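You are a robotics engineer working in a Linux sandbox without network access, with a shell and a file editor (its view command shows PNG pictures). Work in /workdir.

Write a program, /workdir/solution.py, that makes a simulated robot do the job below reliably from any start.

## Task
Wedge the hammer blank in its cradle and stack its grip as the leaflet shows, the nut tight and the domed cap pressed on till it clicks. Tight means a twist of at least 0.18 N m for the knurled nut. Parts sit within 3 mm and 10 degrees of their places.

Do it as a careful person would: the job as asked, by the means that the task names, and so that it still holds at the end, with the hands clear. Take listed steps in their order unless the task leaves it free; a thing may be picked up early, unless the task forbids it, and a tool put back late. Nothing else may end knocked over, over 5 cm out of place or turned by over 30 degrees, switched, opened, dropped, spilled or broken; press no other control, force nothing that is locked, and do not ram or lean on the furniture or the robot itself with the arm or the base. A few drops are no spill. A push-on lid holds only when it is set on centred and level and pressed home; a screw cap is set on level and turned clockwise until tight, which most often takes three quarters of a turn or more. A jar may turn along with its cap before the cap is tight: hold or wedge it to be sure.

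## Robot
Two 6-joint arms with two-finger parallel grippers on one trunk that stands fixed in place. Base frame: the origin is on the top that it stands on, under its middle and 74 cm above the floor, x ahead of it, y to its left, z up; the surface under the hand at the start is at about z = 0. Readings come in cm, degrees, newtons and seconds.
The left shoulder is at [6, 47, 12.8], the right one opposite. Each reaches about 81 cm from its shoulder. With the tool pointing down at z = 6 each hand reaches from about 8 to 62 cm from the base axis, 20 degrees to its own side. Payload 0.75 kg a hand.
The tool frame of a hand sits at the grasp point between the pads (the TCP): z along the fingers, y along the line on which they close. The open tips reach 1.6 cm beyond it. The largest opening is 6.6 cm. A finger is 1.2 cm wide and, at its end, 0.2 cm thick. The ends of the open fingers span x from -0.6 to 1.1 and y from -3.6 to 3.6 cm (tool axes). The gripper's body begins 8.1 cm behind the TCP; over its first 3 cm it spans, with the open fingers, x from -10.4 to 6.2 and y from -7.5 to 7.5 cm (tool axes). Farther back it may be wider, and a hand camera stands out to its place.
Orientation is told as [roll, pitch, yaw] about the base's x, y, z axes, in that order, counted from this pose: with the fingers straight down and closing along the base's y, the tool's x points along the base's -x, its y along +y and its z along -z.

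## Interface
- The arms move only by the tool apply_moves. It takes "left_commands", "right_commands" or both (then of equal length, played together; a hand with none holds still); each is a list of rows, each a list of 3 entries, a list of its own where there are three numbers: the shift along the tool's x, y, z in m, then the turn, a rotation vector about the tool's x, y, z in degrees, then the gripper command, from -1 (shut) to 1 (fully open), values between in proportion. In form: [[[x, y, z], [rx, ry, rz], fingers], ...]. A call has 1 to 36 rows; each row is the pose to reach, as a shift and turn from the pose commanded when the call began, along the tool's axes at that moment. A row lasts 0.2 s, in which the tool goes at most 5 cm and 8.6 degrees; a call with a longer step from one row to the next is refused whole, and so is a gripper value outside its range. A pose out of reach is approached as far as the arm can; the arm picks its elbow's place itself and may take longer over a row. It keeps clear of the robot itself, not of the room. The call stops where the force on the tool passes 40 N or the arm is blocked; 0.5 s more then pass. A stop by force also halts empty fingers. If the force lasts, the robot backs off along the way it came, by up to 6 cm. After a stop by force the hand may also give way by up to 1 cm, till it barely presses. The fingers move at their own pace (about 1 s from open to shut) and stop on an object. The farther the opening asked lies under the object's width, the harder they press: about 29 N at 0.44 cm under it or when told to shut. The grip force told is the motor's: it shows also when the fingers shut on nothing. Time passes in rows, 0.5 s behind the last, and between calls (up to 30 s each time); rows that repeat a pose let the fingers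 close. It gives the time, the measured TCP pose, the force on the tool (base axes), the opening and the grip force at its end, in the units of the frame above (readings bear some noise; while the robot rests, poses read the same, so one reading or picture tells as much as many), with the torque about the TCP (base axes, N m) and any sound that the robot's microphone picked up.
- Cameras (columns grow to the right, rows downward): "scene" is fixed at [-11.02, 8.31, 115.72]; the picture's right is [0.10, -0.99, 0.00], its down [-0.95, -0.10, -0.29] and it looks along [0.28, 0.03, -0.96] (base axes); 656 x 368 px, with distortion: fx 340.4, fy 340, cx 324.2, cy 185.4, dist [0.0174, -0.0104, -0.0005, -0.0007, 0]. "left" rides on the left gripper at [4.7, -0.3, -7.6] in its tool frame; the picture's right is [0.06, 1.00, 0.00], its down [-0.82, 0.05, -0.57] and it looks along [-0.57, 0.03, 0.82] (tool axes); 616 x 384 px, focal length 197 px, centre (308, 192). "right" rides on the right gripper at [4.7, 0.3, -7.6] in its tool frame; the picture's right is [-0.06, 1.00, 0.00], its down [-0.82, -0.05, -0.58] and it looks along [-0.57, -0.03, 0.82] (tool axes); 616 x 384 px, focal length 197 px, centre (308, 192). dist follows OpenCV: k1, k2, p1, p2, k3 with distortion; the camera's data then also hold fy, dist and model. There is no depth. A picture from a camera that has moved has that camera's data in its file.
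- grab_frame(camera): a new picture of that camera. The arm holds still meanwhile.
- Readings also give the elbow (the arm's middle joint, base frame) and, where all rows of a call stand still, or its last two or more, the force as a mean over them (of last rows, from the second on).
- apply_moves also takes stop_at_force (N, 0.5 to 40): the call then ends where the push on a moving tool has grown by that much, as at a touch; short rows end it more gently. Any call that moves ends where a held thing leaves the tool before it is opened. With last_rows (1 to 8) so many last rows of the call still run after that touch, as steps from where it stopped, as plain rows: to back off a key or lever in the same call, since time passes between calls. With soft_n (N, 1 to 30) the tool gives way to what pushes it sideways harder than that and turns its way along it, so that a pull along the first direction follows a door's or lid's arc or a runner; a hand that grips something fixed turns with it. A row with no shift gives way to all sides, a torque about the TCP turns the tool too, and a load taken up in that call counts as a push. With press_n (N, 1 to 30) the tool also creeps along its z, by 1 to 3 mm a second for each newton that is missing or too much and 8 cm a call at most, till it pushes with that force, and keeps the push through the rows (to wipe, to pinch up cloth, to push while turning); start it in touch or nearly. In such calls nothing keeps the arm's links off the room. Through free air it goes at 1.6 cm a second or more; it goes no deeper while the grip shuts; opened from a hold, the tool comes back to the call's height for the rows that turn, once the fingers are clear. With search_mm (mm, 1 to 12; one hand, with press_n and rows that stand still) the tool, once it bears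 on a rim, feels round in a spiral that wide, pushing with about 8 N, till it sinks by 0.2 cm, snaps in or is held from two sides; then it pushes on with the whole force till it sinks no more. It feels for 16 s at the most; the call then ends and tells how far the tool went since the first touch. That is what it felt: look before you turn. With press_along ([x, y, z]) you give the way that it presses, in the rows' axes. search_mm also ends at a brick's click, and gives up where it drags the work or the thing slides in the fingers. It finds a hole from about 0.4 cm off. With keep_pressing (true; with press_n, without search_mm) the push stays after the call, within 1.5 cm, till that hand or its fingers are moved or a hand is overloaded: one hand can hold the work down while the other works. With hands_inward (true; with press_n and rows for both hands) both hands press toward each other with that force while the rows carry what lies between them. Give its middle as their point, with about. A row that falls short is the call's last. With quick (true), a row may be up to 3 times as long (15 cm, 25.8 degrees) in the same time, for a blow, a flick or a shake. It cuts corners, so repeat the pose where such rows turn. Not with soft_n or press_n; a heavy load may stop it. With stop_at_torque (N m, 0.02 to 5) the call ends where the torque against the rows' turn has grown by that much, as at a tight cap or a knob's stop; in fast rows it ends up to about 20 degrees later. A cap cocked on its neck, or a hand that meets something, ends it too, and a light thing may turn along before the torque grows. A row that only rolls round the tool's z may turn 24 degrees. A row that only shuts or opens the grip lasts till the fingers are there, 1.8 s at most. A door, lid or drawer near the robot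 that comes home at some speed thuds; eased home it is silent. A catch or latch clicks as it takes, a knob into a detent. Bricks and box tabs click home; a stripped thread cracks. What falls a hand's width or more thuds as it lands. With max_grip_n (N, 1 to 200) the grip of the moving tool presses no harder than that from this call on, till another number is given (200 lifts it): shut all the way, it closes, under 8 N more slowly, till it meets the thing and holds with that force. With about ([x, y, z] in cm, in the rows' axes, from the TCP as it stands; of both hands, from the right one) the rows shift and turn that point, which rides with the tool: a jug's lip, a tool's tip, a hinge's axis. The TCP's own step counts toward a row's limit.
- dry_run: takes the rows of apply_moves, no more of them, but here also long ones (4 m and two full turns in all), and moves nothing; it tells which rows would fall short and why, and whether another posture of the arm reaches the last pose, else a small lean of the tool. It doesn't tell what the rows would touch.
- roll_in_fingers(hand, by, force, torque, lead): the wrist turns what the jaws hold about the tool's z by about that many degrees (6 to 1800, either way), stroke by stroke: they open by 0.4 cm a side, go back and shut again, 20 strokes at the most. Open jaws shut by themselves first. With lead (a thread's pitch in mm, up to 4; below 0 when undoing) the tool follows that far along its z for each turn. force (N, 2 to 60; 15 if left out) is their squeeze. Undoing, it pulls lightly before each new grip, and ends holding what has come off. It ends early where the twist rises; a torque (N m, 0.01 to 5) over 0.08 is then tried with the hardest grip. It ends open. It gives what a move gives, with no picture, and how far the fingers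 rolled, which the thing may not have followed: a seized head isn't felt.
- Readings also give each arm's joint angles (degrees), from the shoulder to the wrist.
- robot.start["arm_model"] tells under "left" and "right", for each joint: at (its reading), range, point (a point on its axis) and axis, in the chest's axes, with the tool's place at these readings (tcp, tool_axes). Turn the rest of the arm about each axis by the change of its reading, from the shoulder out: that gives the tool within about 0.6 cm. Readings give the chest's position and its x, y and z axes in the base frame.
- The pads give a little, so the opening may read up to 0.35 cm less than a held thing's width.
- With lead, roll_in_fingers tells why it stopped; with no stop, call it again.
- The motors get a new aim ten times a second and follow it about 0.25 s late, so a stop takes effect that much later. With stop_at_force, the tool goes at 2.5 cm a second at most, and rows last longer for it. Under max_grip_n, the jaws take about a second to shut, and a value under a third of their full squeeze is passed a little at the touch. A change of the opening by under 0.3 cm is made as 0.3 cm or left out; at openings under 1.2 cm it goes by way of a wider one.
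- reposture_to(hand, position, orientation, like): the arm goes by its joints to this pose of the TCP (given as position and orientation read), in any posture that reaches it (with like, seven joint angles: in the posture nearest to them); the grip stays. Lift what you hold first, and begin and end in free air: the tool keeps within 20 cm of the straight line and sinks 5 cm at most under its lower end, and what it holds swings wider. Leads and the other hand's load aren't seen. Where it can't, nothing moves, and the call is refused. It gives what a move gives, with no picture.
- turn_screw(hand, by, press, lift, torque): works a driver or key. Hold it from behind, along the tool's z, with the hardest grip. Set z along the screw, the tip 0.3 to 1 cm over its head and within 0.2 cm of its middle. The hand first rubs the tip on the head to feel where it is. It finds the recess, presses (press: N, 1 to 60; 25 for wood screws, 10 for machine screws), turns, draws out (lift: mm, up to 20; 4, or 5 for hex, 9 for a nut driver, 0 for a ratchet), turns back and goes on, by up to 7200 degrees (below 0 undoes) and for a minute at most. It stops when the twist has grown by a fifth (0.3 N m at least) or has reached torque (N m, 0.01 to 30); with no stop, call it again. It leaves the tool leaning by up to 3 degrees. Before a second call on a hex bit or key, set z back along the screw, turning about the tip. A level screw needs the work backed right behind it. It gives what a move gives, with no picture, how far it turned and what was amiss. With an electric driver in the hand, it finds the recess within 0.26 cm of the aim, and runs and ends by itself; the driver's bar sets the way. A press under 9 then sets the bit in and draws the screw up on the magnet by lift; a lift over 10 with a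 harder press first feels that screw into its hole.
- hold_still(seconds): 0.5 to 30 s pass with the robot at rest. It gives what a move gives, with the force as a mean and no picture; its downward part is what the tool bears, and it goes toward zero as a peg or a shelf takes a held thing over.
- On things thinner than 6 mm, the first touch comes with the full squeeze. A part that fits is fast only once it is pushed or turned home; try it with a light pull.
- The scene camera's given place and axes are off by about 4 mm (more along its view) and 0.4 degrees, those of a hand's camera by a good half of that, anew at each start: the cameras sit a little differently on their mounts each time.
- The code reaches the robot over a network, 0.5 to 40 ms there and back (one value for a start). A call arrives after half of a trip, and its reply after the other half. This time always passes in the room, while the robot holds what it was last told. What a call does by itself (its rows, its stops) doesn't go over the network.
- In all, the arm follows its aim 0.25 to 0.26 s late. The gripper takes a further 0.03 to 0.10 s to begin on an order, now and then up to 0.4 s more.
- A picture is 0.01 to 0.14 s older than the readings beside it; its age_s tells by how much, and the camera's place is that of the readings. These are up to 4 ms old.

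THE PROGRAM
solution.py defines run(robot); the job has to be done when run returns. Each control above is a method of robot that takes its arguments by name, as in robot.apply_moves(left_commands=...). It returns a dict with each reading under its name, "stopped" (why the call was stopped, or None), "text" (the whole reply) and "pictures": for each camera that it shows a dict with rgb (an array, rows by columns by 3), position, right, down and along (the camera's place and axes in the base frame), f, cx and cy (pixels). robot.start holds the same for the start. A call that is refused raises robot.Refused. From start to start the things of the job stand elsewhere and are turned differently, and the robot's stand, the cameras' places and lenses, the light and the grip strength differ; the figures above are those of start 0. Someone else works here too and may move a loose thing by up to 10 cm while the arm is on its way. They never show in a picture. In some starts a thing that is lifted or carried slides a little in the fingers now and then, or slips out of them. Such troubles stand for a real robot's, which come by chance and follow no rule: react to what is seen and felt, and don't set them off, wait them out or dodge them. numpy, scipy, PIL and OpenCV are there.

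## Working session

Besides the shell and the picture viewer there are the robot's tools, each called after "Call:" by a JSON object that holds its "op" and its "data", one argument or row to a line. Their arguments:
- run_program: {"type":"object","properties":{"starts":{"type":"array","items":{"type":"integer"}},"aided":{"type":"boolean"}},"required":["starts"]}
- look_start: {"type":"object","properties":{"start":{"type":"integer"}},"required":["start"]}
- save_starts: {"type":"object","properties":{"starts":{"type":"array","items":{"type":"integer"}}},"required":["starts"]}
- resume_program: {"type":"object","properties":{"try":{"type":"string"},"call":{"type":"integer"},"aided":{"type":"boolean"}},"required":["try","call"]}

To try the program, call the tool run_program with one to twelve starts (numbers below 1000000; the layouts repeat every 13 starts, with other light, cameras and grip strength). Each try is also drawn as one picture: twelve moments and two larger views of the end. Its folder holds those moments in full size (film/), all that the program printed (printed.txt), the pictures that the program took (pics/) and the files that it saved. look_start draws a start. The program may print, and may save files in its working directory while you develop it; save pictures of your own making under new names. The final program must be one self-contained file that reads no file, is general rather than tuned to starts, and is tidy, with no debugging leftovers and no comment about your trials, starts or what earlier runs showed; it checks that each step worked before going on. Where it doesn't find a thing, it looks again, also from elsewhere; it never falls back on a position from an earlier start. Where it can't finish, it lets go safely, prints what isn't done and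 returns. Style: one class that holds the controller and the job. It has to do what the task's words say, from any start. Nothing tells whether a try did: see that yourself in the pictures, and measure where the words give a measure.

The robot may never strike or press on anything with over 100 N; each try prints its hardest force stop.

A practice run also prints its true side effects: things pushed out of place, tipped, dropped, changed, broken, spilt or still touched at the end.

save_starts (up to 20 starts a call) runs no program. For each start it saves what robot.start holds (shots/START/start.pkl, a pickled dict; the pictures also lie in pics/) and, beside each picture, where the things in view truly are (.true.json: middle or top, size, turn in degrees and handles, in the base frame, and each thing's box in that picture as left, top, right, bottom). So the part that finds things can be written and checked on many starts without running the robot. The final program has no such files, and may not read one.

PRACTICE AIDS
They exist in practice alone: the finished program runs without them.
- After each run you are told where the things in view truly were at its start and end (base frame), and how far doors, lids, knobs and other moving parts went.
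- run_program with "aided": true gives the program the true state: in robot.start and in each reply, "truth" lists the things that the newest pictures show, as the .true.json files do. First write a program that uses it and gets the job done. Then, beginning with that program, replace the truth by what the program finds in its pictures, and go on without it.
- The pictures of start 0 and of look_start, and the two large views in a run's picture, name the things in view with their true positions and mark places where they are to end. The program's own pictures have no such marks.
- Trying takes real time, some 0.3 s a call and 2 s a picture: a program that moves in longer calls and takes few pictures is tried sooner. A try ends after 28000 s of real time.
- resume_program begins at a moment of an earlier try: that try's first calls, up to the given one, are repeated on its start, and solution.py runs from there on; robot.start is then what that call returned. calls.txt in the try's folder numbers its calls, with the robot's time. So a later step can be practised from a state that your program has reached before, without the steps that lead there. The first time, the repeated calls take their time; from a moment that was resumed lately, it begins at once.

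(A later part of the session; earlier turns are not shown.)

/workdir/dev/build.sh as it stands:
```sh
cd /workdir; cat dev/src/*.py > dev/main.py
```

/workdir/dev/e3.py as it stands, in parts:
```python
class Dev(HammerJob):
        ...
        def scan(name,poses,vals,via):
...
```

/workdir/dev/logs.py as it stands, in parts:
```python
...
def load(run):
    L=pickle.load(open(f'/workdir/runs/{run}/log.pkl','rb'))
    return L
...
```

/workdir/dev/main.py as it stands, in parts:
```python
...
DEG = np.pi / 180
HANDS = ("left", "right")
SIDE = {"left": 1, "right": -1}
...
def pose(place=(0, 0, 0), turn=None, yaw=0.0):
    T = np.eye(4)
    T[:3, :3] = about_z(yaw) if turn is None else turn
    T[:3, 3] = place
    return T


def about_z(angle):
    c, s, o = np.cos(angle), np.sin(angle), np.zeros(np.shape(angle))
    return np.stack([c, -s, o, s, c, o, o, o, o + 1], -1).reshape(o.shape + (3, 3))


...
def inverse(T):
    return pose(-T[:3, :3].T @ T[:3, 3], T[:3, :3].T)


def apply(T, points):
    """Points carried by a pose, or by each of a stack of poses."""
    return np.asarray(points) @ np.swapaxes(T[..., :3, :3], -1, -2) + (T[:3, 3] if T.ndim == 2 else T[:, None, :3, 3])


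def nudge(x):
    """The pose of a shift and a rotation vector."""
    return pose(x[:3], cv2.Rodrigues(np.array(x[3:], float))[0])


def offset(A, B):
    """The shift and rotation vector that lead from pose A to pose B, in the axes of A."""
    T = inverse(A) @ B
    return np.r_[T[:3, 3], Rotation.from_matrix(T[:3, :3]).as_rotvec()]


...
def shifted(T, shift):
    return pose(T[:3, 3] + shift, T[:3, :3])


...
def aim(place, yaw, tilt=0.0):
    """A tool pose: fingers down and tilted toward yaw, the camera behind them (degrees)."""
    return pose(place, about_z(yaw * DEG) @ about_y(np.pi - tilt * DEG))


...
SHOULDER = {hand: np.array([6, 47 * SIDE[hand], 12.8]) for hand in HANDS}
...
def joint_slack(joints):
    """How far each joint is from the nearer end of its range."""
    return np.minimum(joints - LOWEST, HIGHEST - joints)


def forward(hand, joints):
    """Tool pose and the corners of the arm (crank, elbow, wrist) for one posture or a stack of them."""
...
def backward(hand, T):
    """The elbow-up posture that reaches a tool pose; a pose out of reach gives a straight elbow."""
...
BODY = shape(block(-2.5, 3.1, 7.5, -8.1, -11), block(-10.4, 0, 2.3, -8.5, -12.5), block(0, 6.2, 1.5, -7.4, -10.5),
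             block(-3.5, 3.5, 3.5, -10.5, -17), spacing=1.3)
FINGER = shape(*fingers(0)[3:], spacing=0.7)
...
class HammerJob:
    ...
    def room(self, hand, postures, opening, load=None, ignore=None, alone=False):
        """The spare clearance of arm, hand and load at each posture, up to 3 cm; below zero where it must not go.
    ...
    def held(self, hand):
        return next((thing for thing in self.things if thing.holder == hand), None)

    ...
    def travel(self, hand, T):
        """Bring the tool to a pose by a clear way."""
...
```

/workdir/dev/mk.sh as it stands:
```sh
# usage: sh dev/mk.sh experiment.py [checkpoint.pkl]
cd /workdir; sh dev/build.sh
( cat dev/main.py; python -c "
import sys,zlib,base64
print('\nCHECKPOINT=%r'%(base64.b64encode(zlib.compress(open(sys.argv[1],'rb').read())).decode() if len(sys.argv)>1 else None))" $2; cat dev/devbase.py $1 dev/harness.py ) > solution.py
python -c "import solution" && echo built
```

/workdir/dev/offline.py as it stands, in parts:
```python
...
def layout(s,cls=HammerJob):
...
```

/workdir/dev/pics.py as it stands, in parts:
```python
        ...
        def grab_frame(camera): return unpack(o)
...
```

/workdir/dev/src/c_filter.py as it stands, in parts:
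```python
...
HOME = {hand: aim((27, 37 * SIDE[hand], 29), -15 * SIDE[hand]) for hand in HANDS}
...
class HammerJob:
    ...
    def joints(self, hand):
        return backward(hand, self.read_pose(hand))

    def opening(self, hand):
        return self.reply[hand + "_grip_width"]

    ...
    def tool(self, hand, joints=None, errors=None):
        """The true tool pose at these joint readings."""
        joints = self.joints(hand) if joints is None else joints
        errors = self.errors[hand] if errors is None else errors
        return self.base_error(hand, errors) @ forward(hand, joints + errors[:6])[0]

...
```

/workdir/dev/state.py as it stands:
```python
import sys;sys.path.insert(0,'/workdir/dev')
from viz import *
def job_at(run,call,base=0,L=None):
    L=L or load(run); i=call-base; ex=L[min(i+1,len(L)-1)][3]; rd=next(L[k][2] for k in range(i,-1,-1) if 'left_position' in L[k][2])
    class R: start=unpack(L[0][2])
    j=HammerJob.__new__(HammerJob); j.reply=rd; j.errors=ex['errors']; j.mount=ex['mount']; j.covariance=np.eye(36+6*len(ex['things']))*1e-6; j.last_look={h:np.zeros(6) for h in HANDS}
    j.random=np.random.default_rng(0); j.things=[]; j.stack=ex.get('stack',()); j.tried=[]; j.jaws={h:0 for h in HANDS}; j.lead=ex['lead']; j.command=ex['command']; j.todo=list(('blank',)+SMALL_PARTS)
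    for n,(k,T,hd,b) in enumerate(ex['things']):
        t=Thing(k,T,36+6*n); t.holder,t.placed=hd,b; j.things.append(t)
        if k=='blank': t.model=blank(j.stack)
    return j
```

```bash
cd /workdir; ls runs/028_start44; cat runs/028_start44/printed.txt; tail -5 runs/028_start44/notes.txt | cut -c1-200; tail -3 runs/028_start44/calls.txt; free -m; cat > tmp/n.sh <<'E'
# n.sh run from to : filtered notes
awk -v a=$2 -v b=$3 '$1>=a && $1<=b' runs/$1/notes.txt | grep -v -e '  fit' -e ' spot ' -e FOUND -e large -e ' seat ' ${4:--e settle} | cut -c1-${W:-170}
E
grep -h SETBACK runs/028_start{39,42,43,58,46,62,48,50,51,47}/notes.txt | cut -c1-90 | uniq -f2
```

```text
calls.txt
film
film.png
notes.txt
pics
printed.txt
solution.py
27 57s spot [  9.6 -33.    0. ] 0.3180035 3 [ 1.61  3.91  1.5   1.7   6.66  2.09  1.4   3.08 -1.09]
27 57s spot [21.9 19.8  0. ] 0.3169694 3 [ 1.86  4.43  1.04  1.67  8.67  2.03  0.7   3.05 -2.18]
27 57s spot [ 6.9 30.   0. ] 0.31607068 3 [-0.55  0.48  2.98  8.01  2.62  0.35 -0.05  0.27 -2.66]
27 57s spot [16.05 25.5   0.  ] 0.31490007 3 [1.87 5.67 1.59 2.17 1.31 4.08 7.67 1.88 1.93]
27 57s spot [  9.45 -23.1    0.  ] 0.31009814 3 [ 0.29  1.24  4.14  7.54  4.37  1.42  0.03  1.32 -1.2 ]
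25 52.4 s apply_moves
26 52.5 s grab_frame
27 56.9 s apply_moves
               total        used        free      shared  buff/cache   available
Mem:            3984         367        3395          13         449        3617
Swap:              0           0           0
323 672s SETBACK the nut sticks on the stud
248 529s SETBACK the fingers did not close on the leather
250 537s SETBACK the right arm fell short of its aim
338 741s SETBACK the horn is not where it was
154 334s SETBACK the leather is not where it was
306 668s SETBACK the left arm has no clear way
241 513s SETBACK the right arm has no clear way
319 692s SETBACK the left arm was stopped in row 4 (left hand): the held thing left the to
310 645s SETBACK the nut is not where it was
354 749s SETBACK the nut sticks on the stud
97 212s SETBACK the guard is not where it was
208 462s SETBACK the left arm has no clear way
283 644s SETBACK the right arm has no clear way
321 744s SETBACK the fingers did not close on the fiber
325 753s SETBACK the left arm fell short of its aim
363 843s SETBACK the fingers did not close on the fiber
367 851s SETBACK the left arm fell short of its aim
405 938s SETBACK the fingers did not close on the fiber
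409 947s SETBACK the left arm fell short of its aim
80 192s SETBACK the right arm was stopped in row 27 (right hand): the held thing left the 
109 252s SETBACK no grasp brings the guard to its place
82 196s SETBACK the right arm was stopped in row 28 (right hand): the held thing left the 
111 262s SETBACK the right arm has no clear way
137 340s SETBACK the left arm has no clear way
189 503s SETBACK the right arm has no clear way
215 581s SETBACK the left arm has no clear way
241 659s SETBACK the right arm has no clear way
80 179s SETBACK the fingers did not close on the guard
82 190s SETBACK the right arm was stopped in row 36 (right hand): the arm was blocked (upp
85 194s SETBACK the right arm has no clear way
```

```bash
cd /workdir && sh tmp/n.sh 028_start50 60 82; sh tmp/n.sh 028_start51 62 84; cat > tmp/t53.py <<'E'
import sys;sys.path.insert(0,'dev')
from state import *
run,c=sys.argv[1],int(sys.argv[2]); L=load(run); n,kw,o,ex=L[c]; h=[k for k in kw if 'commands' in k][0].split('_')[0]
j=job_at(run,c-1,L=L); C=ex['command'][h]; load_=j.held(h)
print(o['text'][:300] if len(sys.argv)>3 else o['stopped'], o.get('heard'), o[h+'_position'],o[h+'_wrist_force'],o[h+'_grip_width'])
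for k,r in enumerate(kw[h+'_commands']):
    T=C@nudge(np.r_[np.array(r[0])*100,np.array(r[1])*DEG]); q=backward(h,T)
    if k%2==1: print(k+1,j.tool(h,q)[:3,3],(q/DEG).round(),j.room(h,q,j.opening(h),load_))
E
python tmp/t53.py 028_start50 80;python tmp/t53.py 028_start51 82
```

```text
61 146s ready [ 0.03 -0.07  0.16]
62 148s down [-0.16 -0.02 -0.06]
63 154s rubbed [ 0.13  0.01 -0.55]
64 156s lowered 1.11
68 160s confirm wedge True [ 0.04 -0.    0.03] [([20.1, 3.0, 3.1], -90.0, [3.6, 1.6, 4.6])]
68 160s CHECKPOINT 02guard
68 160s trip guard right True 0.77
72 177s recognise guard 7.06 [-0.83  7.06 -3.75 -2.63 -0.99 -0.48 -0.25  3.19 -5.73]
77 184s width guard 2.90 3.00
80 192s HEARD thud
80 192s STOP stopped in row 27 (right hand): the held thing left the tool; the commanded pose is now the measured one
80 192s SETBACK the right arm was stopped in row 27 (right hand): the held thing left the tool; the commanded pose is now the measured one
65 152s ready [-0.03  0.05  0.18]
66 154s down [-0.11  0.08  0.05]
67 160s rubbed [ 0.09 -0.09 -0.86]
68 162s lowered 1.24
72 167s confirm wedge True [-0.01 -0.02  0.08] [([20.2, -1.9, 3.1], 90.0, [3.6, 1.6, 4.6])]
72 167s CHECKPOINT 02guard
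72 167s trip guard right True 1.04
75 180s recognise guard 7.19 [-0.44  7.19 -3.45 -3.27  0.05 -1.07 -1.13  2.47 -4.97]
79 187s width guard 2.88 3.00
82 196s HEARD thud
82 196s STOP stopped in row 28 (right hand): the held thing left the tool; the commanded pose is now the measured one
82 196s SETBACK the right arm was stopped in row 28 (right hand): the held thing left the tool; the commanded pose is now the measured one
stopped in row 27 (right hand): the held thing left the tool; the commanded pose is now the measured one thud [16.8, -1.11, 23.27] [-0.1, 1.2, 0.9] 0.0
2 [  2.54 -19.45   6.52] [  92.   -4.  127.    9.   61. -131.] [3.]
4 [  3.37 -17.12   7.93] [  90.   -2.  122.    8.   64. -120.] [3.]
6 [  4.32 -14.92   9.39] [  89.   -1.  117.    8.   66. -110.] [3.]
8 [  5.38 -12.85  10.89] [ 87.   1. 112.   7.  68. -99.] [3.]
10 [  6.56 -10.93  12.43] [ 86.   2. 107.   7.  70. -89.] [3.]
12 [ 7.83 -9.15 13.99] [ 84.   4. 102.   6.  72. -78.] [3.]
14 [ 9.18 -7.53 15.58] [ 83.   5.  97.   5.  74. -68.] [3.]
16 [10.61 -6.08 17.19] [ 81.   7.  92.   5.  76. -57.] [3.]
18 [12.11 -4.79 18.81] [ 80.   8.  87.   4.  78. -47.] [3.]
20 [13.65 -3.67 20.44] [ 78.  10.  82.   4.  80. -37.] [3.]
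22 [15.24 -2.72 22.06] [ 77.  11.  77.   3.  83. -26.] [3.]
24 [16.58 -2.07 23.41] [ 76.  13.  73.   3.  84. -17.] [2.95]
26 [16.51 -0.96 23.8 ] [ 76.  15.  69.   3.  86. -15.] [2.55]
28 [17.4   2.94 23.96] [ 76.  25.  53.   3.  91. -15.] [2.46]
30 [17.84  4.92 23.69] [ 76.  30.  44.   3.  94. -15.] [2.17]
32 [18.02  4.73 23.67] [ 76.  30.  45.   3.  94. -15.] [2.16]
stopped in row 28 (right hand): the held thing left the tool; the commanded pose is now the measured one thud [17.86, -1.76, 22.85] [1.4, 4.0, 2.0] 0.0
2 [  0.98 -25.81   6.3 ] [  80.   -8.  137.   27.   68. -133.] [3.]
4 [  2.3  -23.22   7.61] [  79.   -8.  133.   26.   68. -122.] [3.]
6 [  3.69 -20.76   9.13] [  77.   -8.  129.   24.   68. -111.] [3.]
8 [  5.15 -18.45  10.86] [  76.   -8.  125.   23.   67. -100.] [3.]
10 [  6.66 -16.29  12.79] [ 75.  -8. 121.  21.  67. -89.] [3.]
12 [  8.21 -14.32  14.91] [ 74.  -9. 117.  20.  67. -78.] [3.]
14 [  9.8  -12.54  17.22] [ 73.  -9. 112.  18.  66. -67.] [3.]
16 [ 11.4  -10.96  19.69] [ 72.  -9. 108.  17.  66. -56.] [3.]
18 [13.   -9.61 22.32] [ 71.  -9. 104.  16.  66. -45.] [3.]
20 [14.58 -8.49 25.1 ] [ 70.  -9. 100.  14.  65. -34.] [3.]
22 [15.88 -7.74 27.52] [ 69.  -9.  97.  13.  65. -24.] [3.]
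24 [15.92 -6.5  27.05] [ 70.  -7.  95.  13.  64. -22.] [3.]
26 [16.82 -2.66 24.93] [ 71.   0.  91.  13.  61. -23.] [3.]
28 [17.33 -0.44 23.4 ] [ 71.   5.  88.  13.  59. -23.] [1.8]
30 [17.55 -0.75 23.53] [ 71.   4.  88.  13.  59. -23.] [1.93]
```

```bash
cd /workdir && sh tmp/n.sh 028_start58 305 322; grep FOUND runs/028_start58/notes.txt | tail -2 | cut -c1-300; echo; sh tmp/n.sh 028_start47 68 86 "-e xxx"; echo;  sh tmp/n.sh 028_start48 310 326 "-e xxx"; echo;  sh tmp/n.sh 028_start42 238 251 "-e xxx"
```

```text
308 674s trip fiber left True 0.72
310 677s recognise fiber 7.18 [-1.22 -0.72  0.78  7.18  0.13 -1.48 -2.13  0.57 -4.33]
316 687s width fiber 2.47 2.60
319 692s STOP stopped in row 4 (left hand): the held thing left the tool; the commanded pose is now the measured one
319 692s SETBACK the left arm was stopped in row 4 (left hand): the held thing left the tool; the commanded pose is now the measured one
268 579s FOUND cradle(18.2,-2.2) leaflet(32.8,11.8) chart(34.7,-23.2) blank*(18.2,-2.2) wedge*(20.4,-2.2) leather(20.8,32.8) fiber(8.1,33.5) horn(20.5,-26.4) pommel(16.4,25.8) nut(6.7,-8.7) cap(29.4,-21.5) MISSING 0
348 758s FOUND cradle(18.2,-2.2) leaflet(32.8,11.8) chart(34.7,-23.2) blank*(18.3,-2.1) wedge*(20.4,-2.2) fiber(16.5,15.6) horn(20.5,-26.4) pommel(16.4,25.8) nut(6.7,-8.7) cap(29.4,-21.5) MISSING 0

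68 151s confirm wedge True [-0.01  0.01  0.08] [([15.2, 3.1, 3.1], 90.0, [3.6, 1.6, 4.6])]
68 151s CHECKPOINT 02guard
68 151s trip guard right False 2.17
71 168s recognise guard 4.40 [-0.37  4.4  -3.61 -3.78 -1.49 -1.22 -1.03  0.49 -3.47]
72 170s settle [-1.78 -1.08 -2.98] 13.22 [  0.3    1.6    6.22  -0.14  -7.41 -14.38]
73 171s settle [-1.77 -1.07 -2.98] 13.22 [  0.3    1.62   6.2   -0.14  -7.41 -14.38]
74 172s settle [-1.76 -1.07 -2.98] 13.22 [  0.29   1.64   6.18  -0.14  -7.41 -14.38]
76 174s settle [-1.74 -1.05 -4.39] 12.99 [  0.2    4.59   7.2    0.32 -11.31 -15.18]
77 175s settle [-1.74 -1.05 -4.38] 12.99 [  0.2    4.59   7.18   0.32 -11.28 -15.18]
78 176s settle [-1.73 -1.04 -4.38] 12.99 [  0.2    4.61   7.16   0.32 -11.28 -15.18]
79 177s width guard 0.00 3.20
80 179s SETBACK the fingers did not close on the guard
82 190s STOP stopped in row 36 (right hand): the arm was blocked (upper arm on something outside); the commanded pose is now the measured one
82 190s SETBACK the right arm was stopped in row 36 (right hand): the arm was blocked (upper arm on something outside); the commanded pose is now the measured one
85 194s SETBACK the right arm has no clear way

310 716s CHECKPOINT 10fiber
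310 716s trip fiber left False 2.29
312 734s recognise fiber 7.41 [ 2.14 -0.67  2.27  7.41  1.01 -1.05 -1.05 -0.89 -2.17]
313 736s settle [ 1.12  0.03 -2.72] 3.84 [-0.27  3.42  4.22  1.62 -6.94  1.74]
314 737s settle [ 1.12  0.02 -2.7 ] 3.84 [-0.26  3.41  4.19  1.62 -6.9   1.76]
315 738s settle [ 1.1   0.02 -2.69] 3.84 [-0.28  3.42  4.16  1.61 -6.87  1.75]
317 739s settle [ 1.07  0.05 -4.06] 3.81 [ -0.31   6.27   5.16   1.87 -10.76   1.02]
318 740s settle [ 1.06  0.04 -4.05] 3.81 [ -0.3    6.28   5.13   1.87 -10.74   1.03]
319 740s settle [ 1.03  0.05 -4.02] 3.82 [ -0.37   6.28   5.05   1.84 -10.65   1.  ]
320 742s width fiber 0.00 3.06
321 744s SETBACK the fingers did not close on the fiber
325 753s SETBACK the left arm fell short of its aim

239 519s recognise leather 8.00 [ 0.75  2.85 -1.66 -1.36  8.    1.37 -0.37  1.65 -1.57]
240 521s settle [ 0.17 -0.04 -1.92] 1.08 [ 0.03  3.19  1.96 -0.36 -5.11 -0.23]
241 522s settle [ 0.15 -0.03 -1.91] 1.08 [ 0.03  3.22  1.91 -0.36 -5.09 -0.23]
242 522s settle [ 0.15 -0.03 -1.91] 1.08 [ 0.03  3.23  1.89 -0.36 -5.09 -0.23]
244 524s settle [ 0.12 -0.02 -3.29] 0.79 [-0.11  6.06  2.83 -0.54 -8.88  0.52]
245 524s settle [ 0.12 -0.02 -3.3 ] 0.79 [-0.11  6.08  2.84 -0.54 -8.9   0.52]
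246 526s settle [ 0.11 -0.02 -3.3 ] 0.79 [-0.11  6.09  2.82 -0.54 -8.9   0.52]
247 527s width leather 0.00 2.73
248 529s SETBACK the fingers did not close on the leather
250 537s SETBACK the right arm fell short of its aim
```

```bash
cd /workdir && cat > tmp/t54.py <<'E'
import sys;sys.path.insert(0,'dev')
from state import *
run=sys.argv[1]; L=load(run)
for c in map(int,sys.argv[2:]):
    n,kw,o,ex=L[c]; h=[k for k in kw if 'commands' in k][0].split('_')[0]; j=job_at(run,c,L=L)
    t=[l for l in o['text'].split('\n') if not l.startswith(('left_','right_','chest','time','truth','left joints','right joints'))]
    T=j.tool(h); print(c,h,t,T[:3,3],'z',T[:3,2],'x',T[:3,0],(j.joints(h)/DEG).round(),o[h+'_joint angles'],'room',j.room(h,j.joints(h),j.opening(h)),[k for k in o if not k.startswith(('left','right','chest'))])
E
python tmp/t54.py 028_start47 69 70 72 82 ; python tmp/t54.py 028_start48 311 313 325;  python tmp/t54.py 028_start42 238 240 250; grep -l dry_run dev/e*.py
```

```text
69 right [] [  2.75 -24.31   8.68] z [-0.36 -0.3  -0.88] x [ 0.89 -0.41 -0.23] [ 81.  -3. 128.  19.  81. -82.] [80.9, -3.1, 0.0, 127.8, 18.6, 80.8, -81.7] room [3.] ['stopped', 'text', 'time', 'truth', 'pictures']
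70 right ["right hand out of reach, approached as far as the arm can: row 13 (row 13: the arm would meet the robot's body; short by 0.6 cm and 5.0 degrees)"] [  1.08 -32.1    6.26] z [-0.2  -0.37 -0.91] x [ 0.59  0.7  -0.42] [  91.  -13.  143.   12.   76. -143.] [91.1, -12.5, 0.0, 142.6, 12.3, 75.6, -142.8] room [1.32] ['stopped', 'text', 'time', 'truth', 'pictures']
72 right ["right hand out of reach, approached as far as the arm can: row 1 (row 1: the arm would meet the robot's body; short by 0.9 cm and 2.0 degrees)"] [  1.07 -32.13   6.24] z [-0.2  -0.38 -0.91] x [ 0.59  0.7  -0.41] [  91.  -13.  143.   12.   76. -143.] [91.1, -12.6, 0.0, 142.7, 12.3, 75.6, -142.9] room [1.31] ['stopped', 'text', 'time', 'truth', 'pictures']
82 right ['the right upper arm leant on something, up to 63 N', 'hardest press of base, trunk or arm so far: 62 N', 'stops so far: 1', 'stopped in row 36 (right hand): the arm was blocked (upper arm on something outside); the commanded pose is now the measured one'] [ 18.   -40.09  19.31] z [ 0.08 -0.36 -0.93] x [-0.   -0.93  0.36] [ 52. -34. 131. -16. 101. -36.] [52.4, -34.4, 0.0, 130.8, -16.4, 100.6, -35.7] room [-5.63] ['stopped', 'text', 'time', 'the right upper arm leant on something, up to 63 N', 'hardest press of base, trunk or arm so far', 'stops so far', 'stopped in row 36 (right hand)', 'truth', 'pictures']
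311 left ["left hand out of reach, approached as far as the arm can: row 10 (row 10: the arm would meet the robot's body; short by 0.9 cm and 1.0 degrees)"] [20.52 45.25  6.6 ] z [-0.33  0.22 -0.92] x [-0.79  0.47  0.4 ] [-17. -15. 143.  12.  76.  13.] [17.2, -15.0, 0.0, 142.6, -12.0, 76.5, -13.0] room [2.59] ['stopped', 'text', 'time', 'truth', 'pictures']
313 left ["left hand out of reach, approached as far as the arm can: row 2 (row 2: the arm would meet the robot's body; short by 0.4 cm and 1.0 degrees)"] [20.05 45.52  5.98] z [-0.34  0.22 -0.91] x [-0.77  0.48  0.41] [-17. -15. 144.  12.  75.  14.] [17.1, -14.5, 0.0, 144.0, -12.4, 75.4, -13.7] room [2.] ['stopped', 'text', 'time', 'truth', 'pictures']
325 left [] [38.05 35.84 23.06] z [ 0.08  0.21 -0.97] x [-0.99  0.11 -0.06] [-28.  -4.  95.  18.  92. -20.] [28.2, -4.1, 0.0, 95.2, -18.1, 91.8, 20.0] room [3.] ['stopped', 'text', 'time', 'truth', 'pictures']
238 right ['head pan, tilt: [-12.9, 68.8]'] [  7.46 -33.61   5.39] z [ 0.15 -0.39 -0.91] x [ 0.3  -0.86  0.42] [ 92. -13. 145.  -9.  74.  -9.] [92.1, -13.3, 0.0, 144.9, -9.1, 74.1, -9.2] room [1.02] ['stopped', 'text', 'time', 'head pan, tilt', 'truth', 'pictures']
240 right ["right hand out of reach, approached as far as the arm can: row 2 (row 2: the arm would meet the robot's body; short by 0.6 cm and 1.0 degrees)", 'head pan, tilt: [-12.9, 68.8]'] [  7.48 -33.67   5.17] z [ 0.15 -0.4  -0.91] x [ 0.3  -0.86  0.42] [ 92. -13. 145.  -9.  74.  -9.] [92.1, -12.7, 0.0, 145.0, -9.1, 73.8, -9.2] room [1.21] ['stopped', 'text', 'time', 'head pan, tilt', 'truth', 'pictures']
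250 right ['head pan, tilt: [-12.9, 68.8]'] [ 35.79 -30.97  23.67] z [ 0.08 -0.02 -1.  ] x [-0.98 -0.19 -0.08] [30. -5. 94. -4. 89. 23.] [29.9, -5.1, 0.0, 94.6, -4.1, 88.9, 22.6] room [2.15] ['stopped', 'text', 'time', 'head pan, tilt', 'truth', 'pictures']
dev/e1.py
dev/e3.py
```

```bash
cd /workdir && cat dev/e3.py; head -c 1500 runs/004_start0/printed.txt; cat > tmp/t55.py <<'E'
import sys,glob;sys.path.insert(0,'dev')
from state import *
for r in ('002_start0','003_start0','004_start0','006_start0','007_start0','008_start0'):
    try: L=load(r)
    except Exception: continue
    D=[o for n,kw,o,ex in L if n=='dry_run']
    if D: print(r,len(D),{k:v for k,v in D[0].items() if k!='pictures'}); [print('  ',o['text'][:260]) for o in D[1:200:40]]
E
python tmp/t55.py
```

```text
class Dev(HammerJob):
    def main(s):
        s.travel('right',HOME['right']); s.travel('left',HOME['left'])
        h='left'; first=True
        def scan(name,poses,vals,via):
            nonlocal first
            rows=[]
            for T in via+poses:
                st=offset(s.command[h],T); rows.append([list(st[:3]/100),list(st[3:]/DEG),2*4.4/6.6-1])
            try: o=s.robot.dry_run(**{h+'_commands':rows})
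            except s.robot.Refused: return
            r=s.room(h,np.array([backward(h,T) for T in poses]),4.4)
            k=np.argmax(r<0) if (r<0).any() else -1
            print(name,'mine<0 at',vals[k] if k>=0 else None,'row',k+len(via)+1,'|',o['text'][:260].replace('\n',' '))
        for yaw,t,z in ((-90,0,2),(-90,20,2),(-90,30,2),(-90,40,2),(0,0,2),(0,0,8),(-45,0,2),(60,0,2),(-90,0,12)):
            ys=np.arange(20,5,-.5)
            scan(f'post yaw{yaw} t{t} z{z}',[aim((1,y,z),yaw,t) for y in ys],ys,[aim((15,25,15),yaw/2,0)])
        for yaw,t,z in ((0,0,2),(-90,0,2),(0,-20,2),(0,0,7),(-45,0,2)):
            xs=np.arange(26,11,-.5)
            scan(f'base yaw{yaw} t{t} z{z}',[aim((x,47,z),yaw,t) for x in xs],xs,[aim((28,44,15),yaw/2,0)])
        for yaw,t,z in ((-90,0,2),(-90,-20,2),(-90,20,2),(-130,0,2)):
            ys=np.arange(27,42,.5)
            scan(f'baseY yaw{yaw} t{t} z{z}',[aim((6,y,z),yaw,t) for y in ys],ys,[aim((15,25,15),yaw/2,0)])
        for x,y,z,yaw,t in ((14,16,14,-120,20),(16,8,12,-160,30),(6,20,10,-100,30)):
            s.travel(h,aim((x+3,y+3,24),yaw,0)); s.robot.grab_frame(camera=h)
['time: 1.0', 'left_position: [28.23, 38.08, 25.66]', 'left_orientation: [-0.2, 0.8, -29.4]', 'left_wrist_force: [4.7, -2.5, 3.4]'] None [28.23, 38.08, 25.66] [-0.2, 0.8, -29.4]
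left cmd [18 22 26] -> [18.04, 22.31, 25.35] [-0.6, 1.2, -89.2] [-3.0, 4.6, -4.9] [64.0, -15.0, 0.0, 101.1, 0.0, 95.2, -25.3] 6.59 None t 3.4
left cmd [18.  8. 21.] -> [18.16, 8.48, 20.29] [-0.4, 1.3, -90.1] [-0.9, 7.5, -3.0] [72.5, 9.6, 0.0, 82.5, 0.0, 89.3, -17.7] 6.59 None t 4.9
left cmd [18.2  8.  21. ] -> [18.22, 8.36, 20.3] [-0.4, 1.2, -90.1] [-2.2, 7.0, -3.4] [72.5, 9.9, 0.0, 82.2, 0.0, 89.3, -17.7] 6.59 None t 5.7
left cmd [18.4  8.  21. ] -> [18.24, 8.34, 20.29] [-0.4, 1.2, -90.1] [-2.9, 5.9, -1.9] [72.4, 9.9, 0.0, 82.1, 0.0, 89.2, -17.7] 6.59 None t 6.5
left cmd [18.6  8.  21. ] -> [18.39, 8.32, 20.27] [-0.4, 1.2, -90.0] [-3.5, 7.7, -3.5] [72.2, 10.0, 0.0, 82.0, 0.0, 89.3, -17.8] 6.59 None t 7.3
left cmd [18.8  8.  21. ] -> [18.56, 8.24, 20.28] [-0.4, 1.2, -90.0] [-2.8, 7.5, -3.3] [72.1, 10.3, 0.0, 81.7, 0.0, 89.4, -18.0] 6.59 None t 8.1
left cmd [19.  8. 21.] -> [18.73, 8.25, 20.27] [-0.4, 1.2, -90.0] [-2.8, 7.6, -3.0] [71.8, 10.4, 0.0, 81.6, 0.0, 89.4, -18.2] 6.59 None t 8.9
left cmd [19.2  8.  21. ] -> [18.98, 8.28, 20.27] [-0.4, 1.2, -90.0] [-2.4, 6.8, -2.8] [71.4, 10.5, 0.0, 81.4, 0.0, 89.4, -18.6] 6.59 None t 9.7
left cmd [19.  8. 21.] -> [18.99, 8.27, 20.28] [-0.4, 1.2, -90.0] [-1.8, 5.2, -3.1] [71.4, 10.5, 0.0, 81.4, 0.0, 89.4, -18.6] 6.59 None t 10.5
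left cmd [18.8  8.  21. ] -> [18Traceback (most recent call last):
  File "/workdir/tmp/t55.py", line 6, in <module>
    D=[o for n,kw,o,ex in L if n=='dry_run']
             ^^^^^^^^^
ValueError: too many values to unpack (expected 4)
```

```bash
cd /workdir && f=$(grep -l "mine<0" runs/0{0,1}*/printed.txt | head -1); echo $f; cut -c1-330 $f | head -20; cat > tmp/t55.py <<'E'
import sys,glob;sys.path.insert(0,'dev')
from state import *
L=load(sys.argv[1]); D=[e[2] for e in L if e[0]=='dry_run']; print(D[0],D[-1])
E
python tmp/t55.py $(echo $f | cut -d/ -f2) | cut -c1-1500
```

```text
runs/007_start0/printed.txt
post yaw-90 t0 z2 mine<0 at 16.5 row 9 | left hand would fall short: row 17, 18, 19, 20, 21, 22, 23, 24, 25, 26, 27, 28, 29, 30, 31 (row 17: the arm would meet the robot's body; short by 0.8 cm and 0.0 degrees; no clear posture reaches the last pose from here; it does with the tool turned by [-21.0, 
post yaw-90 t20 z2 mine<0 at 13.0 row 16 | left hand would fall short: row 27, 28, 29, 30, 31 (row 27: the arm would meet the robot's body; short by 0.8 cm and 0.0 degrees; no clear posture reaches the last pose from here; it does with the tool turned by [0.0, 14.0, -5.0] degrees about the base axes)
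post yaw-90 t30 z2 mine<0 at 20.0 row 2 | every row is in reach
post yaw-90 t40 z2 mine<0 at 14.0 row 14 | every row is in reach
post yaw0 t0 z2 mine<0 at 14.0 row 14 | left hand would fall short: row 22, 23, 24, 25, 26, 27, 28, 29, 30, 31 (row 22: the arm would meet the robot's body; short by 0.8 cm and 0.0 degrees; no clear posture reaches the last pose from here)
post yaw0 t0 z8 mine<0 at 12.0 row 18 | left hand would fall short: row 25, 26, 27, 28, 29, 30, 31 (row 25: the arm would meet the robot's body; short by 0.5 cm and 0.0 degrees; no clear posture reaches the last pose from here)
post yaw-45 t0 z2 mine<0 at 13.0 row 16 | left hand would fall short: row 23, 24, 25, 26, 27, 28, 29, 30, 31 (row 23: the arm would meet the robot's body; short by 0.7 cm and 0.0 degrees; no clear posture reaches the last pose from here)
post yaw60 t0 z2 mine<0 at 12.5 row 17 | left hand would fall short: row 26, 27, 28, 29, 30, 31 (row 26: the arm would meet the robot's body; short by 0.3 cm and 0.0 degrees; no clear posture reaches the last pose from here)
post yaw-90 t0 z12 mine<0 at 15.0 row 12 | every row is in reach
base yaw0 t0 z2 mine<0 at 18.5 row 17 | left hand would fall short: row 16, 17, 18, 19, 20, 21, 22, 23, 24, 25, 26, 27, 28, 29, 30, 31 (row 16: the arm would meet the robot's body; short by 0.8 cm and 0.0 degrees; no clear posture reaches the last pose from here)
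base yaw-90 t0 z2 mine<0 at 19.5 row 15 | left hand would fall short: row 9, 10, 11, 12, 13, 14, 15, 16, 17, 18, 19, 20, 21, 22, 23, 24, 25, 26, 27, 28, 29, 30, 31 (row 9: the arm would meet the robot's body; short by 0.8 cm and 0.0 degrees; no clear posture reaches the last pose from here)
base yaw0 t-20 z2 mine<0 at 16.5 row 21 | left hand would fall short: row 19, 20, 21, 22, 23, 24, 25, 26, 27, 28, 29, 30, 31 (row 19: the arm would meet the robot's body; short by 0.6 cm and 0.0 degrees; no clear posture reaches the last pose from here)
base yaw0 t0 z7 mine<0 at 18.5 row 17 | left hand would fall short: row 18, 19, 20, 21, 22, 23, 24, 25, 26, 27, 28, 29, 30, 31 (row 18: the arm would meet the robot's body; short by 0.5 cm and 0.0 degrees; no clear posture reaches the last pose from here)
base yaw-45 t0 z2 mine<0 at 19.0 row 16 | left hand would fall short: row 9, 10, 11, 12, 13, 14, 15, 16, 17, 18, 19, 20, 21, 22, 23, 24, 25, 26, 27, 28, 29, 30, 31 (row 9: the arm would meet the robot's body; short by 0.6 cm and 0.0 degrees; no clear posture reaches the last pose from here)
baseY yaw-90 t0 z2 mine<0 at 28.5 row 5 | left hand would fall short: row 16, 17, 18, 19, 20, 21, 22, 23, 24, 25, 26, 27, 28, 29, 30, 31 (row 16: the arm would meet the robot's body; short by 0.6 cm and 0.0 degrees; no clear posture reaches the last pose from here)
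baseY yaw-90 t-20 z2 mine<0 at 36.5 row 21 | left hand would fall short: row 19, 20, 21, 22, 23, 24, 25, 26, 27, 28, 29, 30, 31 (row 19: the arm would meet the robot's body; short by 0.4 cm and 0.0 degrees; no clear posture reaches the last pose from here)
baseY yaw-90 t20 z2 mine<0 at 27.0 row 2 | left hand would fall short: row 4, 5, 6, 7, 8, 9, 10, 11, 12, 13, 14, 15, 16, 17, 18, 19, 20, 21, 22, 23, 24, 25, 26, 27, 28, 29, 30, 31 (row 4: the arm would meet the robot's body; short by 0.8 cm and 0.0 degrees; no clear posture reaches the last pose from h
baseY yaw-130 t0 z2 mine<0 at 28.5 row 5 | left hand would fall short: row 9, 10, 11, 12, 13, 14, 15, 16, 17, 18, 19, 20, 21, 22, 23, 24, 25, 26, 27, 28, 29, 30, 31 (row 9: the arm would meet the robot's body; short by 0.6 cm and 0.0 degrees; no clear posture reaches the last pose from here)
calls 26 real 18 cpu 1
{'stopped': None, 'text': "left hand would fall short: row 17, 18, 19, 20, 21, 22, 23, 24, 25, 26, 27, 28, 29, 30, 31 (row 17: the arm would meet the robot's body; short by 0.8 cm and 0.0 degrees; no clear posture reaches the last pose from here; it does with the tool turned by [-21.0, 21.0, 0.0] degrees about the base axes)", 'left hand would fall short': "row 17, 18, 19, 20, 21, 22, 23, 24, 25, 26, 27, 28, 29, 30, 31 (row 17: the arm would meet the robot's body; short by 0.8 cm and 0.0 degrees; no clear posture reaches the last pose from here; it does with the tool turned by [-21.0, 21.0, 0.0] degrees about the base axes)", 'pictures': {}} {'stopped': None, 'text': "left hand would fall short: row 9, 10, 11, 12, 13, 14, 15, 16, 17, 18, 19, 20, 21, 22, 23, 24, 25, 26, 27, 28, 29, 30, 31 (row 9: the arm would meet the robot's body; short by 0.6 cm and 0.0 degrees; no clear posture reaches the last pose from here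)", 'left hand would fall short': "row 9, 10, 11, 12, 13, 14, 15, 16, 17, 18, 19, 20, 21, 22, 23, 24, 25, 26, 27, 28, 29, 30, 31 (row 9: the arm would meet the robot's body; short by 0.6 cm and 0.0 degrees; no clear posture reaches the last pose from here)", 'pictures': {}}
```

```bash
cd /workdir && cat > dev/e20.py <<'E'
import re
class Dev(DevBase):
    def main(s):
        s.travel('right',HOME['right']); s.travel('left',HOME['left'])
        R=np.random.default_rng(1); out=[]
        while len(out)<260:
            h=HANDS[len(out)%2]; post=len(out)>=160
            az=(R.uniform(-40,110) if post else R.uniform(-125,15))*DEG*SIDE[h]; c=np.array([0,0,0.]) if post else SHOULDER[h]*[1,1,0]
            u=np.array([np.cos(az),np.sin(az),0]); z=R.choice([1.7,1.7,5,12]); lean=R.uniform(0,45); la=R.uniform(0,360)
            Rm=aim((0,0,0),la,lean)@pose(yaw=R.uniform(0,2*np.pi)); op=R.choice([0.,4.4])
            rs=np.arange(26)*-.55+(17.5 if post else 23.5)
            P=np.array([backward(h,shifted(Rm,c+u*r+(0,0,z))) for r in rs])
            if joint_slack(P[:15]).min()<0 or abs(np.diff(P,axis=0)).max()>.3: continue
            via=np.r_[np.linspace(s.joints(h),backward(h,shifted(Rm,c+u*(rs[0]+3)+(0,0,z+8))),10)[1:]]
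            rows=[]
            for T in forward(h,np.r_[via,P])[0]:
                st=offset(s.command[h],T); rows.append([list(st[:3]/100),list(st[3:]/DEG),2*op/6.6-1])
            try: o=s.robot.dry_run(**{h+'_commands':rows})
            except s.robot.Refused as e: continue
            out.append((h,post,op,P,o['text']))
        pickle.dump(out,open('scan.pkl','wb'))
        s.robot.grab_frame(camera='scene')
E
sh dev/mk.sh dev/e20.py
```

```text
built
```

Call:
{"op": "run_program", "data": {
  "starts": [42,48]
}}

```text
start 42: the program ran to its end; ended at 8 s after 263 calls; force stops 0; side effects: none; picture: runs/029_start42/film.png
truly, at the start (base frame, cm): forged hammer blank middle [23.1, 23.9, 9.4], turned -91.0 degrees; oak wedge middle [33.9, -8.3, 2.3], turned -127.0 degrees; brass guard middle [-3.1, -29.1, 0.4], turned -116.0 degrees; horn spacer middle [3.3, 11.4, 0.5], turned -57.0 degrees; fiber spacer middle [7.0, -22.2, 0.4], turned -58.0 degrees; leather washer middle [6.6, 21.1, 0.6], turned -86.0 degrees; leather washer middle [9.4, -9.1, 0.6], turned -44.0 degrees; bone ring middle [-1.2, 23.8, 0.6], turned -72.0 degrees; leather washer middle [7.8, -34.2, 0.6], turned -71.0 degrees; leather washer middle [12.3, 17.0, 0.6], turned -95.0 degrees; fiber spacer middle [5.7, 34.4, 0.4], turned -52.0 degrees; horn spacer middle [1.4, -17.0, 0.5], turned -116.0 degrees; steel pommel middle [28.9, 15.6, 0.5], turned -87.0 degrees; knurled nut middle [17.9, -22.4, 0.6], turned -108.0 degrees; domed cap middle [21.5, -28.6, 0.8], turned -107.0 degrees; leaflet middle [49.6, 11.1, 13.3], turned -90.0 degrees
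truly, at the end (base frame, cm): forged hammer blank middle [23.1, 23.9, 9.4], turned -91.0 degrees; oak wedge middle [33.9, -8.3, 2.3], turned -127.0 degrees; brass guard middle [-3.1, -29.1, 0.4], turned -116.0 degrees; horn spacer middle [3.3, 11.4, 0.5], turned -57.0 degrees; fiber spacer middle [7.0, -22.2, 0.4], turned -58.0 degrees; leather washer middle [6.6, 21.1, 0.6], turned -86.0 degrees; leather washer middle [9.4, -9.1, 0.6], turned -44.0 degrees; bone ring middle [-1.2, 23.8, 0.6], turned -72.0 degrees; leather washer middle [7.8, -34.2, 0.6], turned -71.0 degrees; leather washer middle [12.3, 17.0, 0.6], turned -95.0 degrees; fiber spacer middle [5.7, 34.4, 0.4], turned -52.0 degrees; horn spacer middle [1.4, -17.0, 0.5], turned -116.0 degrees; steel pommel middle [28.9, 15.6, 0.5], turned -87.0 degrees; knurled nut middle [17.9, -22.4, 0.6], turned -108.0 degrees; domed cap middle [21.5, -28.6, 0.8], turned -107.0 degrees; grip chart middle [41.0, -25.7, 13.3], turned -65.0 degrees
calls 263 real 89 cpu 1

start 48: the program ran to its end; ended at 6 s after 263 calls; force stops 0; side effects: none; picture: runs/029_start48/film.png
truly, at the start (base frame, cm): forged hammer blank middle [32.4, 31.1, 9.4], turned -71.0 degrees; oak wedge middle [32.6, -6.5, 2.3], turned -105.0 degrees; brass guard middle [13.1, -33.0, 0.4], turned -135.0 degrees; horn spacer middle [1.3, 18.5, 0.5], turned -102.0 degrees; fiber spacer middle [28.2, -13.4, 0.4], turned -82.0 degrees; leather washer middle [23.0, 40.6, 0.6], turned -121.0 degrees; leather washer middle [16.9, -4.8, 0.6], turned -72.0 degrees; bone ring middle [5.3, 33.2, 0.6], turned -53.0 degrees; leather washer middle [3.3, -22.3, 0.6], turned -111.0 degrees; leather washer middle [13.5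, 21.5, 0.6], turned -129.0 degrees; fiber spacer middle [18.0, 46.9, 0.4], turned -96.0 degrees; horn spacer middle [0.1, -9.1, 0.5], turned -51.0 degrees; steel pommel middle [24.2, 24.8, 0.5], turned -70.0 degrees; knurled nut middle [10.7, -4.7, 0.6], turned -104.0 degrees; domed cap middle [20.9, -13.9, 0.8], turned -111.0 degrees; mug middle [49.0, -39.5, 4.8], turned -99.0 degrees
truly, at the end (base frame, cm): forged hammer blank middle [32.4, 31.1, 9.4], turned -71.0 degrees; oak wedge middle [32.6, -6.5, 2.3], turned -105.0 degrees; brass guard middle [13.1, -33.0, 0.4], turned -135.0 degrees; horn spacer middle [1.3, 18.5, 0.5], turned -102.0 degrees; fiber spacer middle [28.2, -13.4, 0.4], turned -82.0 degrees; leather washer middle [23.0, 40.6, 0.6], turned -121.0 degrees; leather washer middle [16.9, -4.8, 0.6], turned -72.0 degrees; bone ring middle [5.3, 33.2, 0.6], turned -53.0 degrees; leather washer middle [3.3, -22.3, 0.6], turned -111.0 degrees; leather washer middle [13.5, 21.5, 0.6], turned -129.0 degrees; fiber spacer middle [18.0, 46.9, 0.4], turned -96.0 degrees; horn spacer middle [0.1, -9.1, 0.5], turned -51.0 degrees; steel pommel middle [24.2, 24.8, 0.5], turned -70.0 degrees; knurled nut middle [10.7, -4.7, 0.6], turned -104.0 degrees; domed cap middle [20.9, -13.9, 0.8], turned -111.0 degrees; mug middle [49.0, -39.5, 4.8], turned -99.0 degrees
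calls 263 real 91 cpu 1
```

```bash
cd /workdir && cat > tmp/t56.py <<'E'
import sys,re;sys.path.insert(0,'dev')
from offline import *
from collections import Counter
j=layout(0); j.things=[]
D={}
for s in (42,48):
    D[s]=[]; C=Counter()
    for h,post,op,P,text in pickle.load(open(f'runs/029_start{s}/scan.pkl','rb')):
        m=re.search(r'\(row (\d+): ([^;]*);',text)
        rows=[int(x) for x in re.search(r'short: row ([\d, ]+)',text).group(1).replace(' ','').split(',') if x] if m else []
        k=(int(m.group(1))-10) if m else 26; C[m and m.group(2),k<=0]+=1
        D[s].append((h,post,op,P,k,m and m.group(2)))
    print(s,C)
print('diff',Counter(np.clip(a[4]-b[4],-3,3) for a,b in zip(D[42],D[48]) if np.allclose(a[3],b[3])))
pickle.dump(D[42],open('tmp/scan.pkl','wb'))
for post in (0,1):
  r=[]
  for h,p,op,P,k,why in D[42]:
    if p==post and 0<k<26 and 'body' in why: r.append(j.room(h,P[k-1],op,alone=True)[0])
  print(post,len(r),np.percentile(r,(0,10,25,50,75,90,100)))
E
python tmp/t56.py
```

```text
42 Counter({("the arm would meet the robot's body", False): 187, (None, False): 45, ('joint 6 at its end (1 is at the shoulder)', True): 23, ("the arm would meet the robot's body", True): 4, ('joint 5 at its end (1 is at the shoulder)', True): 1})
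48 Counter({("the arm would meet the robot's body", False): 190, (None, False): 42, ('joint 6 at its end (1 is at the shoulder)', True): 23, ("the arm would meet the robot's body", True): 4, ('joint 5 at its end (1 is at the shoulder)', True): 1})
diff Counter({np.int64(0): 229, np.int64(1): 19, np.int64(-1): 9, np.int64(2): 2, np.int64(3): 1})
0 108 [-11.51  -3.5   -1.27  -0.23   0.18   0.61   1.82]
1 79 [-2.17 -1.27 -0.93 -0.61 -0.04  0.24  2.17]
```

```bash
cd /workdir && cat > tmp/t57.py <<'E'
import sys,re;sys.path.insert(0,'dev')
from offline import *
from scipy.optimize import minimize, differential_evolution
D=pickle.load(open('tmp/scan.pkl','rb'))
j=layout(0); j.things=[]
for post in (0,1):
  print('post',post)
  R=[]
  for h,p,op,P,k,why in D:
    if p==post and 0<k<26 and 'body' in why:
        q=(P[k-1]+P[k])/2; T=forward(h,q)[0]; c=np.zeros(3) if post else SHOULDER[h]*[1,1,0]
        d=apply(inverse(T),c+[0,0,T[2,3]]); r=np.linalg.norm(T[:2,3]-c[:2]); u=(c-T[:3,3])*[1,1,0]/r
        R.append((j.room(h,P[k-1],op,alone=True)[0],h[0],op,'r%.1f z%.1f'%(r,T[2,3]),'to base in tool',u@T[:3,:3],'up',-T[2,:3],(q/DEG).round()))
  R.sort(key=lambda r:-r[0])
  for r in R[:14]+R[-(12 if not post else 4)::2]: print('%.1f'%r[0],*r[1:])
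E
python tmp/t57.py
```

```text
post 0
1.8 l 0.0 r10.0 z12.0 to base in tool [-0.54  0.55  0.63] up [ 0.17 -0.67  0.73] [ -47.  -14.  138.   -7.   99. -112.]
1.5 l 0.0 r15.0 z5.0 to base in tool [-0.67 -0.7   0.26] up [ 0.46 -0.11  0.88] [-36. -11. 145. -17.  71. 167.]
1.4 r 4.4 r13.9 z5.0 to base in tool [0.86 0.47 0.22] up [-0.38  0.28  0.88] [142. -14. 148. -18.  70.   8.]
1.3 r 0.0 r12.8 z5.0 to base in tool [0.86 0.26 0.43] up [-0.45  0.01  0.89] [130. -12. 145.  -4.  73.  -6.]
1.3 r 0.0 r12.8 z5.0 to base in tool [0.96 0.13 0.27] up [-0.16 -0.52  0.84] [-14. -12. 148.  18.  73. -50.]
1.2 l 0.0 r14.4 z5.0 to base in tool [-0.3   0.87  0.39] up [ 0.37 -0.27  0.89] [ -71.   -9.  143.    9.   73. -129.]
1.2 r 4.4 r13.3 z5.0 to base in tool [ 0.85 -0.39  0.36] up [-0.09  0.56  0.83] [ 48.  -8. 145. -16.  75.  61.]
1.0 l 4.4 r12.8 z5.0 to base in tool [0.76 0.52 0.4 ] up [-0.49  0.05  0.87] [-69. -11. 145. -10.  74.  -9.]
0.8 r 4.4 r16.6 z5.0 to base in tool [0.29 0.95 0.13] up [-0.49  0.04  0.87] [133. -11. 146. -24.  68. -31.]
0.6 r 4.4 r16.1 z5.0 to base in tool [-0.47 -0.86  0.18] up [0.19 0.09 0.98] [ 32. -18. 147.  -6.  63. 130.]
0.6 l 4.4 r16.1 z5.0 to base in tool [ 0.8   0.6  -0.02] up [-0.05  0.09  0.99] [ 13. -28. 153.  -7.  55. -25.]
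0.6 r 4.4 r16.6 z5.0 to base in tool [-0.18  0.98  0.09] up [-0.31 -0.14  0.94] [ 28. -17. 148. -18.  63. -70.]
0.6 l 0.0 r16.6 z5.0 to base in tool [-0.53 -0.85  0.08] up [ 0.24 -0.05  0.97] [ 23. -20. 148. -14.  60. 144.]
0.5 r 0.0 r15.0 z5.0 to base in tool [-0.7   0.68  0.23] up [-0.1  -0.41  0.91] [  60.  -14.  146.  -16.   69. -105.]
-3.4 l 0.0 r12.8 z1.7 to base in tool [-0.98 -0.16  0.13] up [ 0.17 -0.25  0.95] [ -33.  -18.  156.  -15.   55. -158.]
-3.9 r 4.4 r10.0 z12.0 to base in tool [ 0.73  0.64 -0.23] up [-0.09  0.43  0.9 ] [159. -53. 154. -24.  89.  12.]
-6.0 l 0.0 r16.1 z5.0 to base in tool [ 0.31  0.95 -0.05] up [0.04 0.04 1.  ] [-73. -30. 154.   2.  53. -75.]
-7.3 r 0.0 r11.7 z5.0 to base in tool [ 1.   -0.01  0.07] up [-0.07  0.01  1.  ] [115. -35. 157.  -0.  62.   2.]
-9.0 r 4.4 r10.0 z12.0 to base in tool [-0.77 -0.62 -0.17] up [-0.35  0.2   0.91] [ 47. -51. 152.  22.  88.  93.]
-10.9 l 0.0 r14.4 z5.0 to base in tool [ 0.92  0.34 -0.18] up [0.11 0.19 0.97] [-89. -40. 160. -13.  52.   0.]
post 1
2.2 l 0.0 r6.2 z12.0 to base in tool [ 0.26 -0.97 -0.  ] up [-0.57 -0.15  0.8 ] [-83.  38.  61. -20. 112. -49.]
1.1 l 4.4 r9.0 z5.0 to base in tool [ 0.07 -0.95  0.31] up [0.07 0.31 0.95] [-81.  39.  67. -18.  80.  35.]
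1.1 r 0.0 r7.3 z5.0 to base in tool [0.84 0.47 0.29] up [-0.19 -0.25  0.95] [83. 37. 71. 18. 77. 19.]
1.1 l 4.4 r9.0 z5.0 to base in tool [ 0.02 -0.92  0.39] up [-0.09  0.39  0.92] [-81.  10. 116. -29.  45. -25.]
1.1 r 0.0 r5.1 z12.0 to base in tool [-0.35  0.89  0.29] up [-0.24 -0.38  0.89] [ 83.  12. 100.  29.  66.  32.]
0.5 l 0.0 r4.6 z12.0 to base in tool [ 0.65 -0.74  0.19] up [0.2  0.4  0.89] [-83.  23.  83. -28.  66.  16.]
0.5 l 4.4 r7.3 z5.0 to base in tool [ 0.73 -0.29  0.62] up [-0.63  0.09  0.78] [-81.   7. 128. -63.  31. -74.]
0.3 r 0.0 r9.0 z1.7 to base in tool [ 0.58 -0.72  0.37] up [0.05 0.49 0.87] [ 76.  37.  81.  24.  81. 142.]
0.2 l 4.4 r15.0 z12.0 to base in tool [-0.93  0.03 -0.37] up [-0.33 -0.56  0.76] [-105.    7.  112.   41.   75.    2.]
0.2 r 0.0 r8.4 z1.7 to base in tool [-0.44  0.74  0.51] up [ 0.59 -0.18  0.78] [115.  13. 128. -65.  37. 131.]
0.2 l 0.0 r9.0 z1.7 to base in tool [-0.31 -0.89  0.34] up [0.61 0.09 0.78] [-74.  30.  98. -51.  48.  93.]
0.1 l 0.0 r11.7 z1.7 to base in tool [-0.62 -0.77 -0.18] up [-0.08 -0.17  0.98] [-87.  28.  91.  12.  59.  30.]
0.1 r 0.0 r9.5 z1.7 to base in tool [-0.29 -0.92  0.28] up [-0.23  0.35  0.91] [ 77.  28.  96.  30.  48. 155.]
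0.1 l 0.0 r9.5 z1.7 to base in tool [ 0.16 -0.96  0.25] up [-0.15  0.22  0.96] [-83.  16. 113. -20.  47. -42.]
-1.9 l 0.0 r7.9 z1.7 to base in tool [0.96 0.26 0.03] up [-0.04  0.04  1.  ] [-87.  32.  84.  -3.  61. -89.]
-2.1 l 0.0 r11.2 z12.0 to base in tool [ 0.21 -0.94 -0.25] up [ 0.26 -0.2   0.94] [-104.   16.   92.    7.   90. -123.]
```

```bash
cd /workdir && cat > tmp/t58.py <<'E'
import sys,re;sys.path.insert(0,'dev')
from offline import *
D=pickle.load(open('tmp/scan.pkl','rb'))
def parts(op):
    f=FINGER.cloud+[0,op/2,0]; B=BODY.cloud
    return np.r_[f,f*[1,-1,1],B]
S=14; ims=[]
for mode in ('base rz','base waist top z12-17','post rz'):
    im=np.zeros((30*S,36*S,3),np.uint8)
    for h,p,op,P,k,why in D:
        if k<=0 or p!=mode.startswith('post'): continue
        Q=P[max(k-6,0):k]; T=forward(h,Q)[0]; X=apply(T,parts(op))
        if not p: X=(X-SHOULDER[h]*[1,1,0])@about_z(Q[:,0])
        X=X.reshape(-1,3); col=np.tile(np.r_[np.tile([0,255,0],(2*len(FINGER.cloud),1)),np.tile([255,120,0],(len(BODY.cloud),1))],(len(Q),1))
        if 'rz' in mode: U=np.c_[np.hypot(X[:,0],X[:,1]),30-X[:,2]]
        else: m=(X[:,2]>11)&(X[:,2]<16); U=np.c_[X[m,0]+8,X[m,1]+15]; col=col[m]
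        U=(U*S).astype(int); m=(U>=0).all(1)&(U[:,0]<36*S)&(U[:,1]<30*S); im[U[m,1],U[m,0]]=col[m]
    for g in range(0,36,5): im[:,g*S]=im[min(g,29)*S,:]=(80,80,255)
    ims.append(im)
cv2.imwrite('tmp/a.png',np.hstack(ims))
E
python tmp/t58.py
```

```text
(no output)
```

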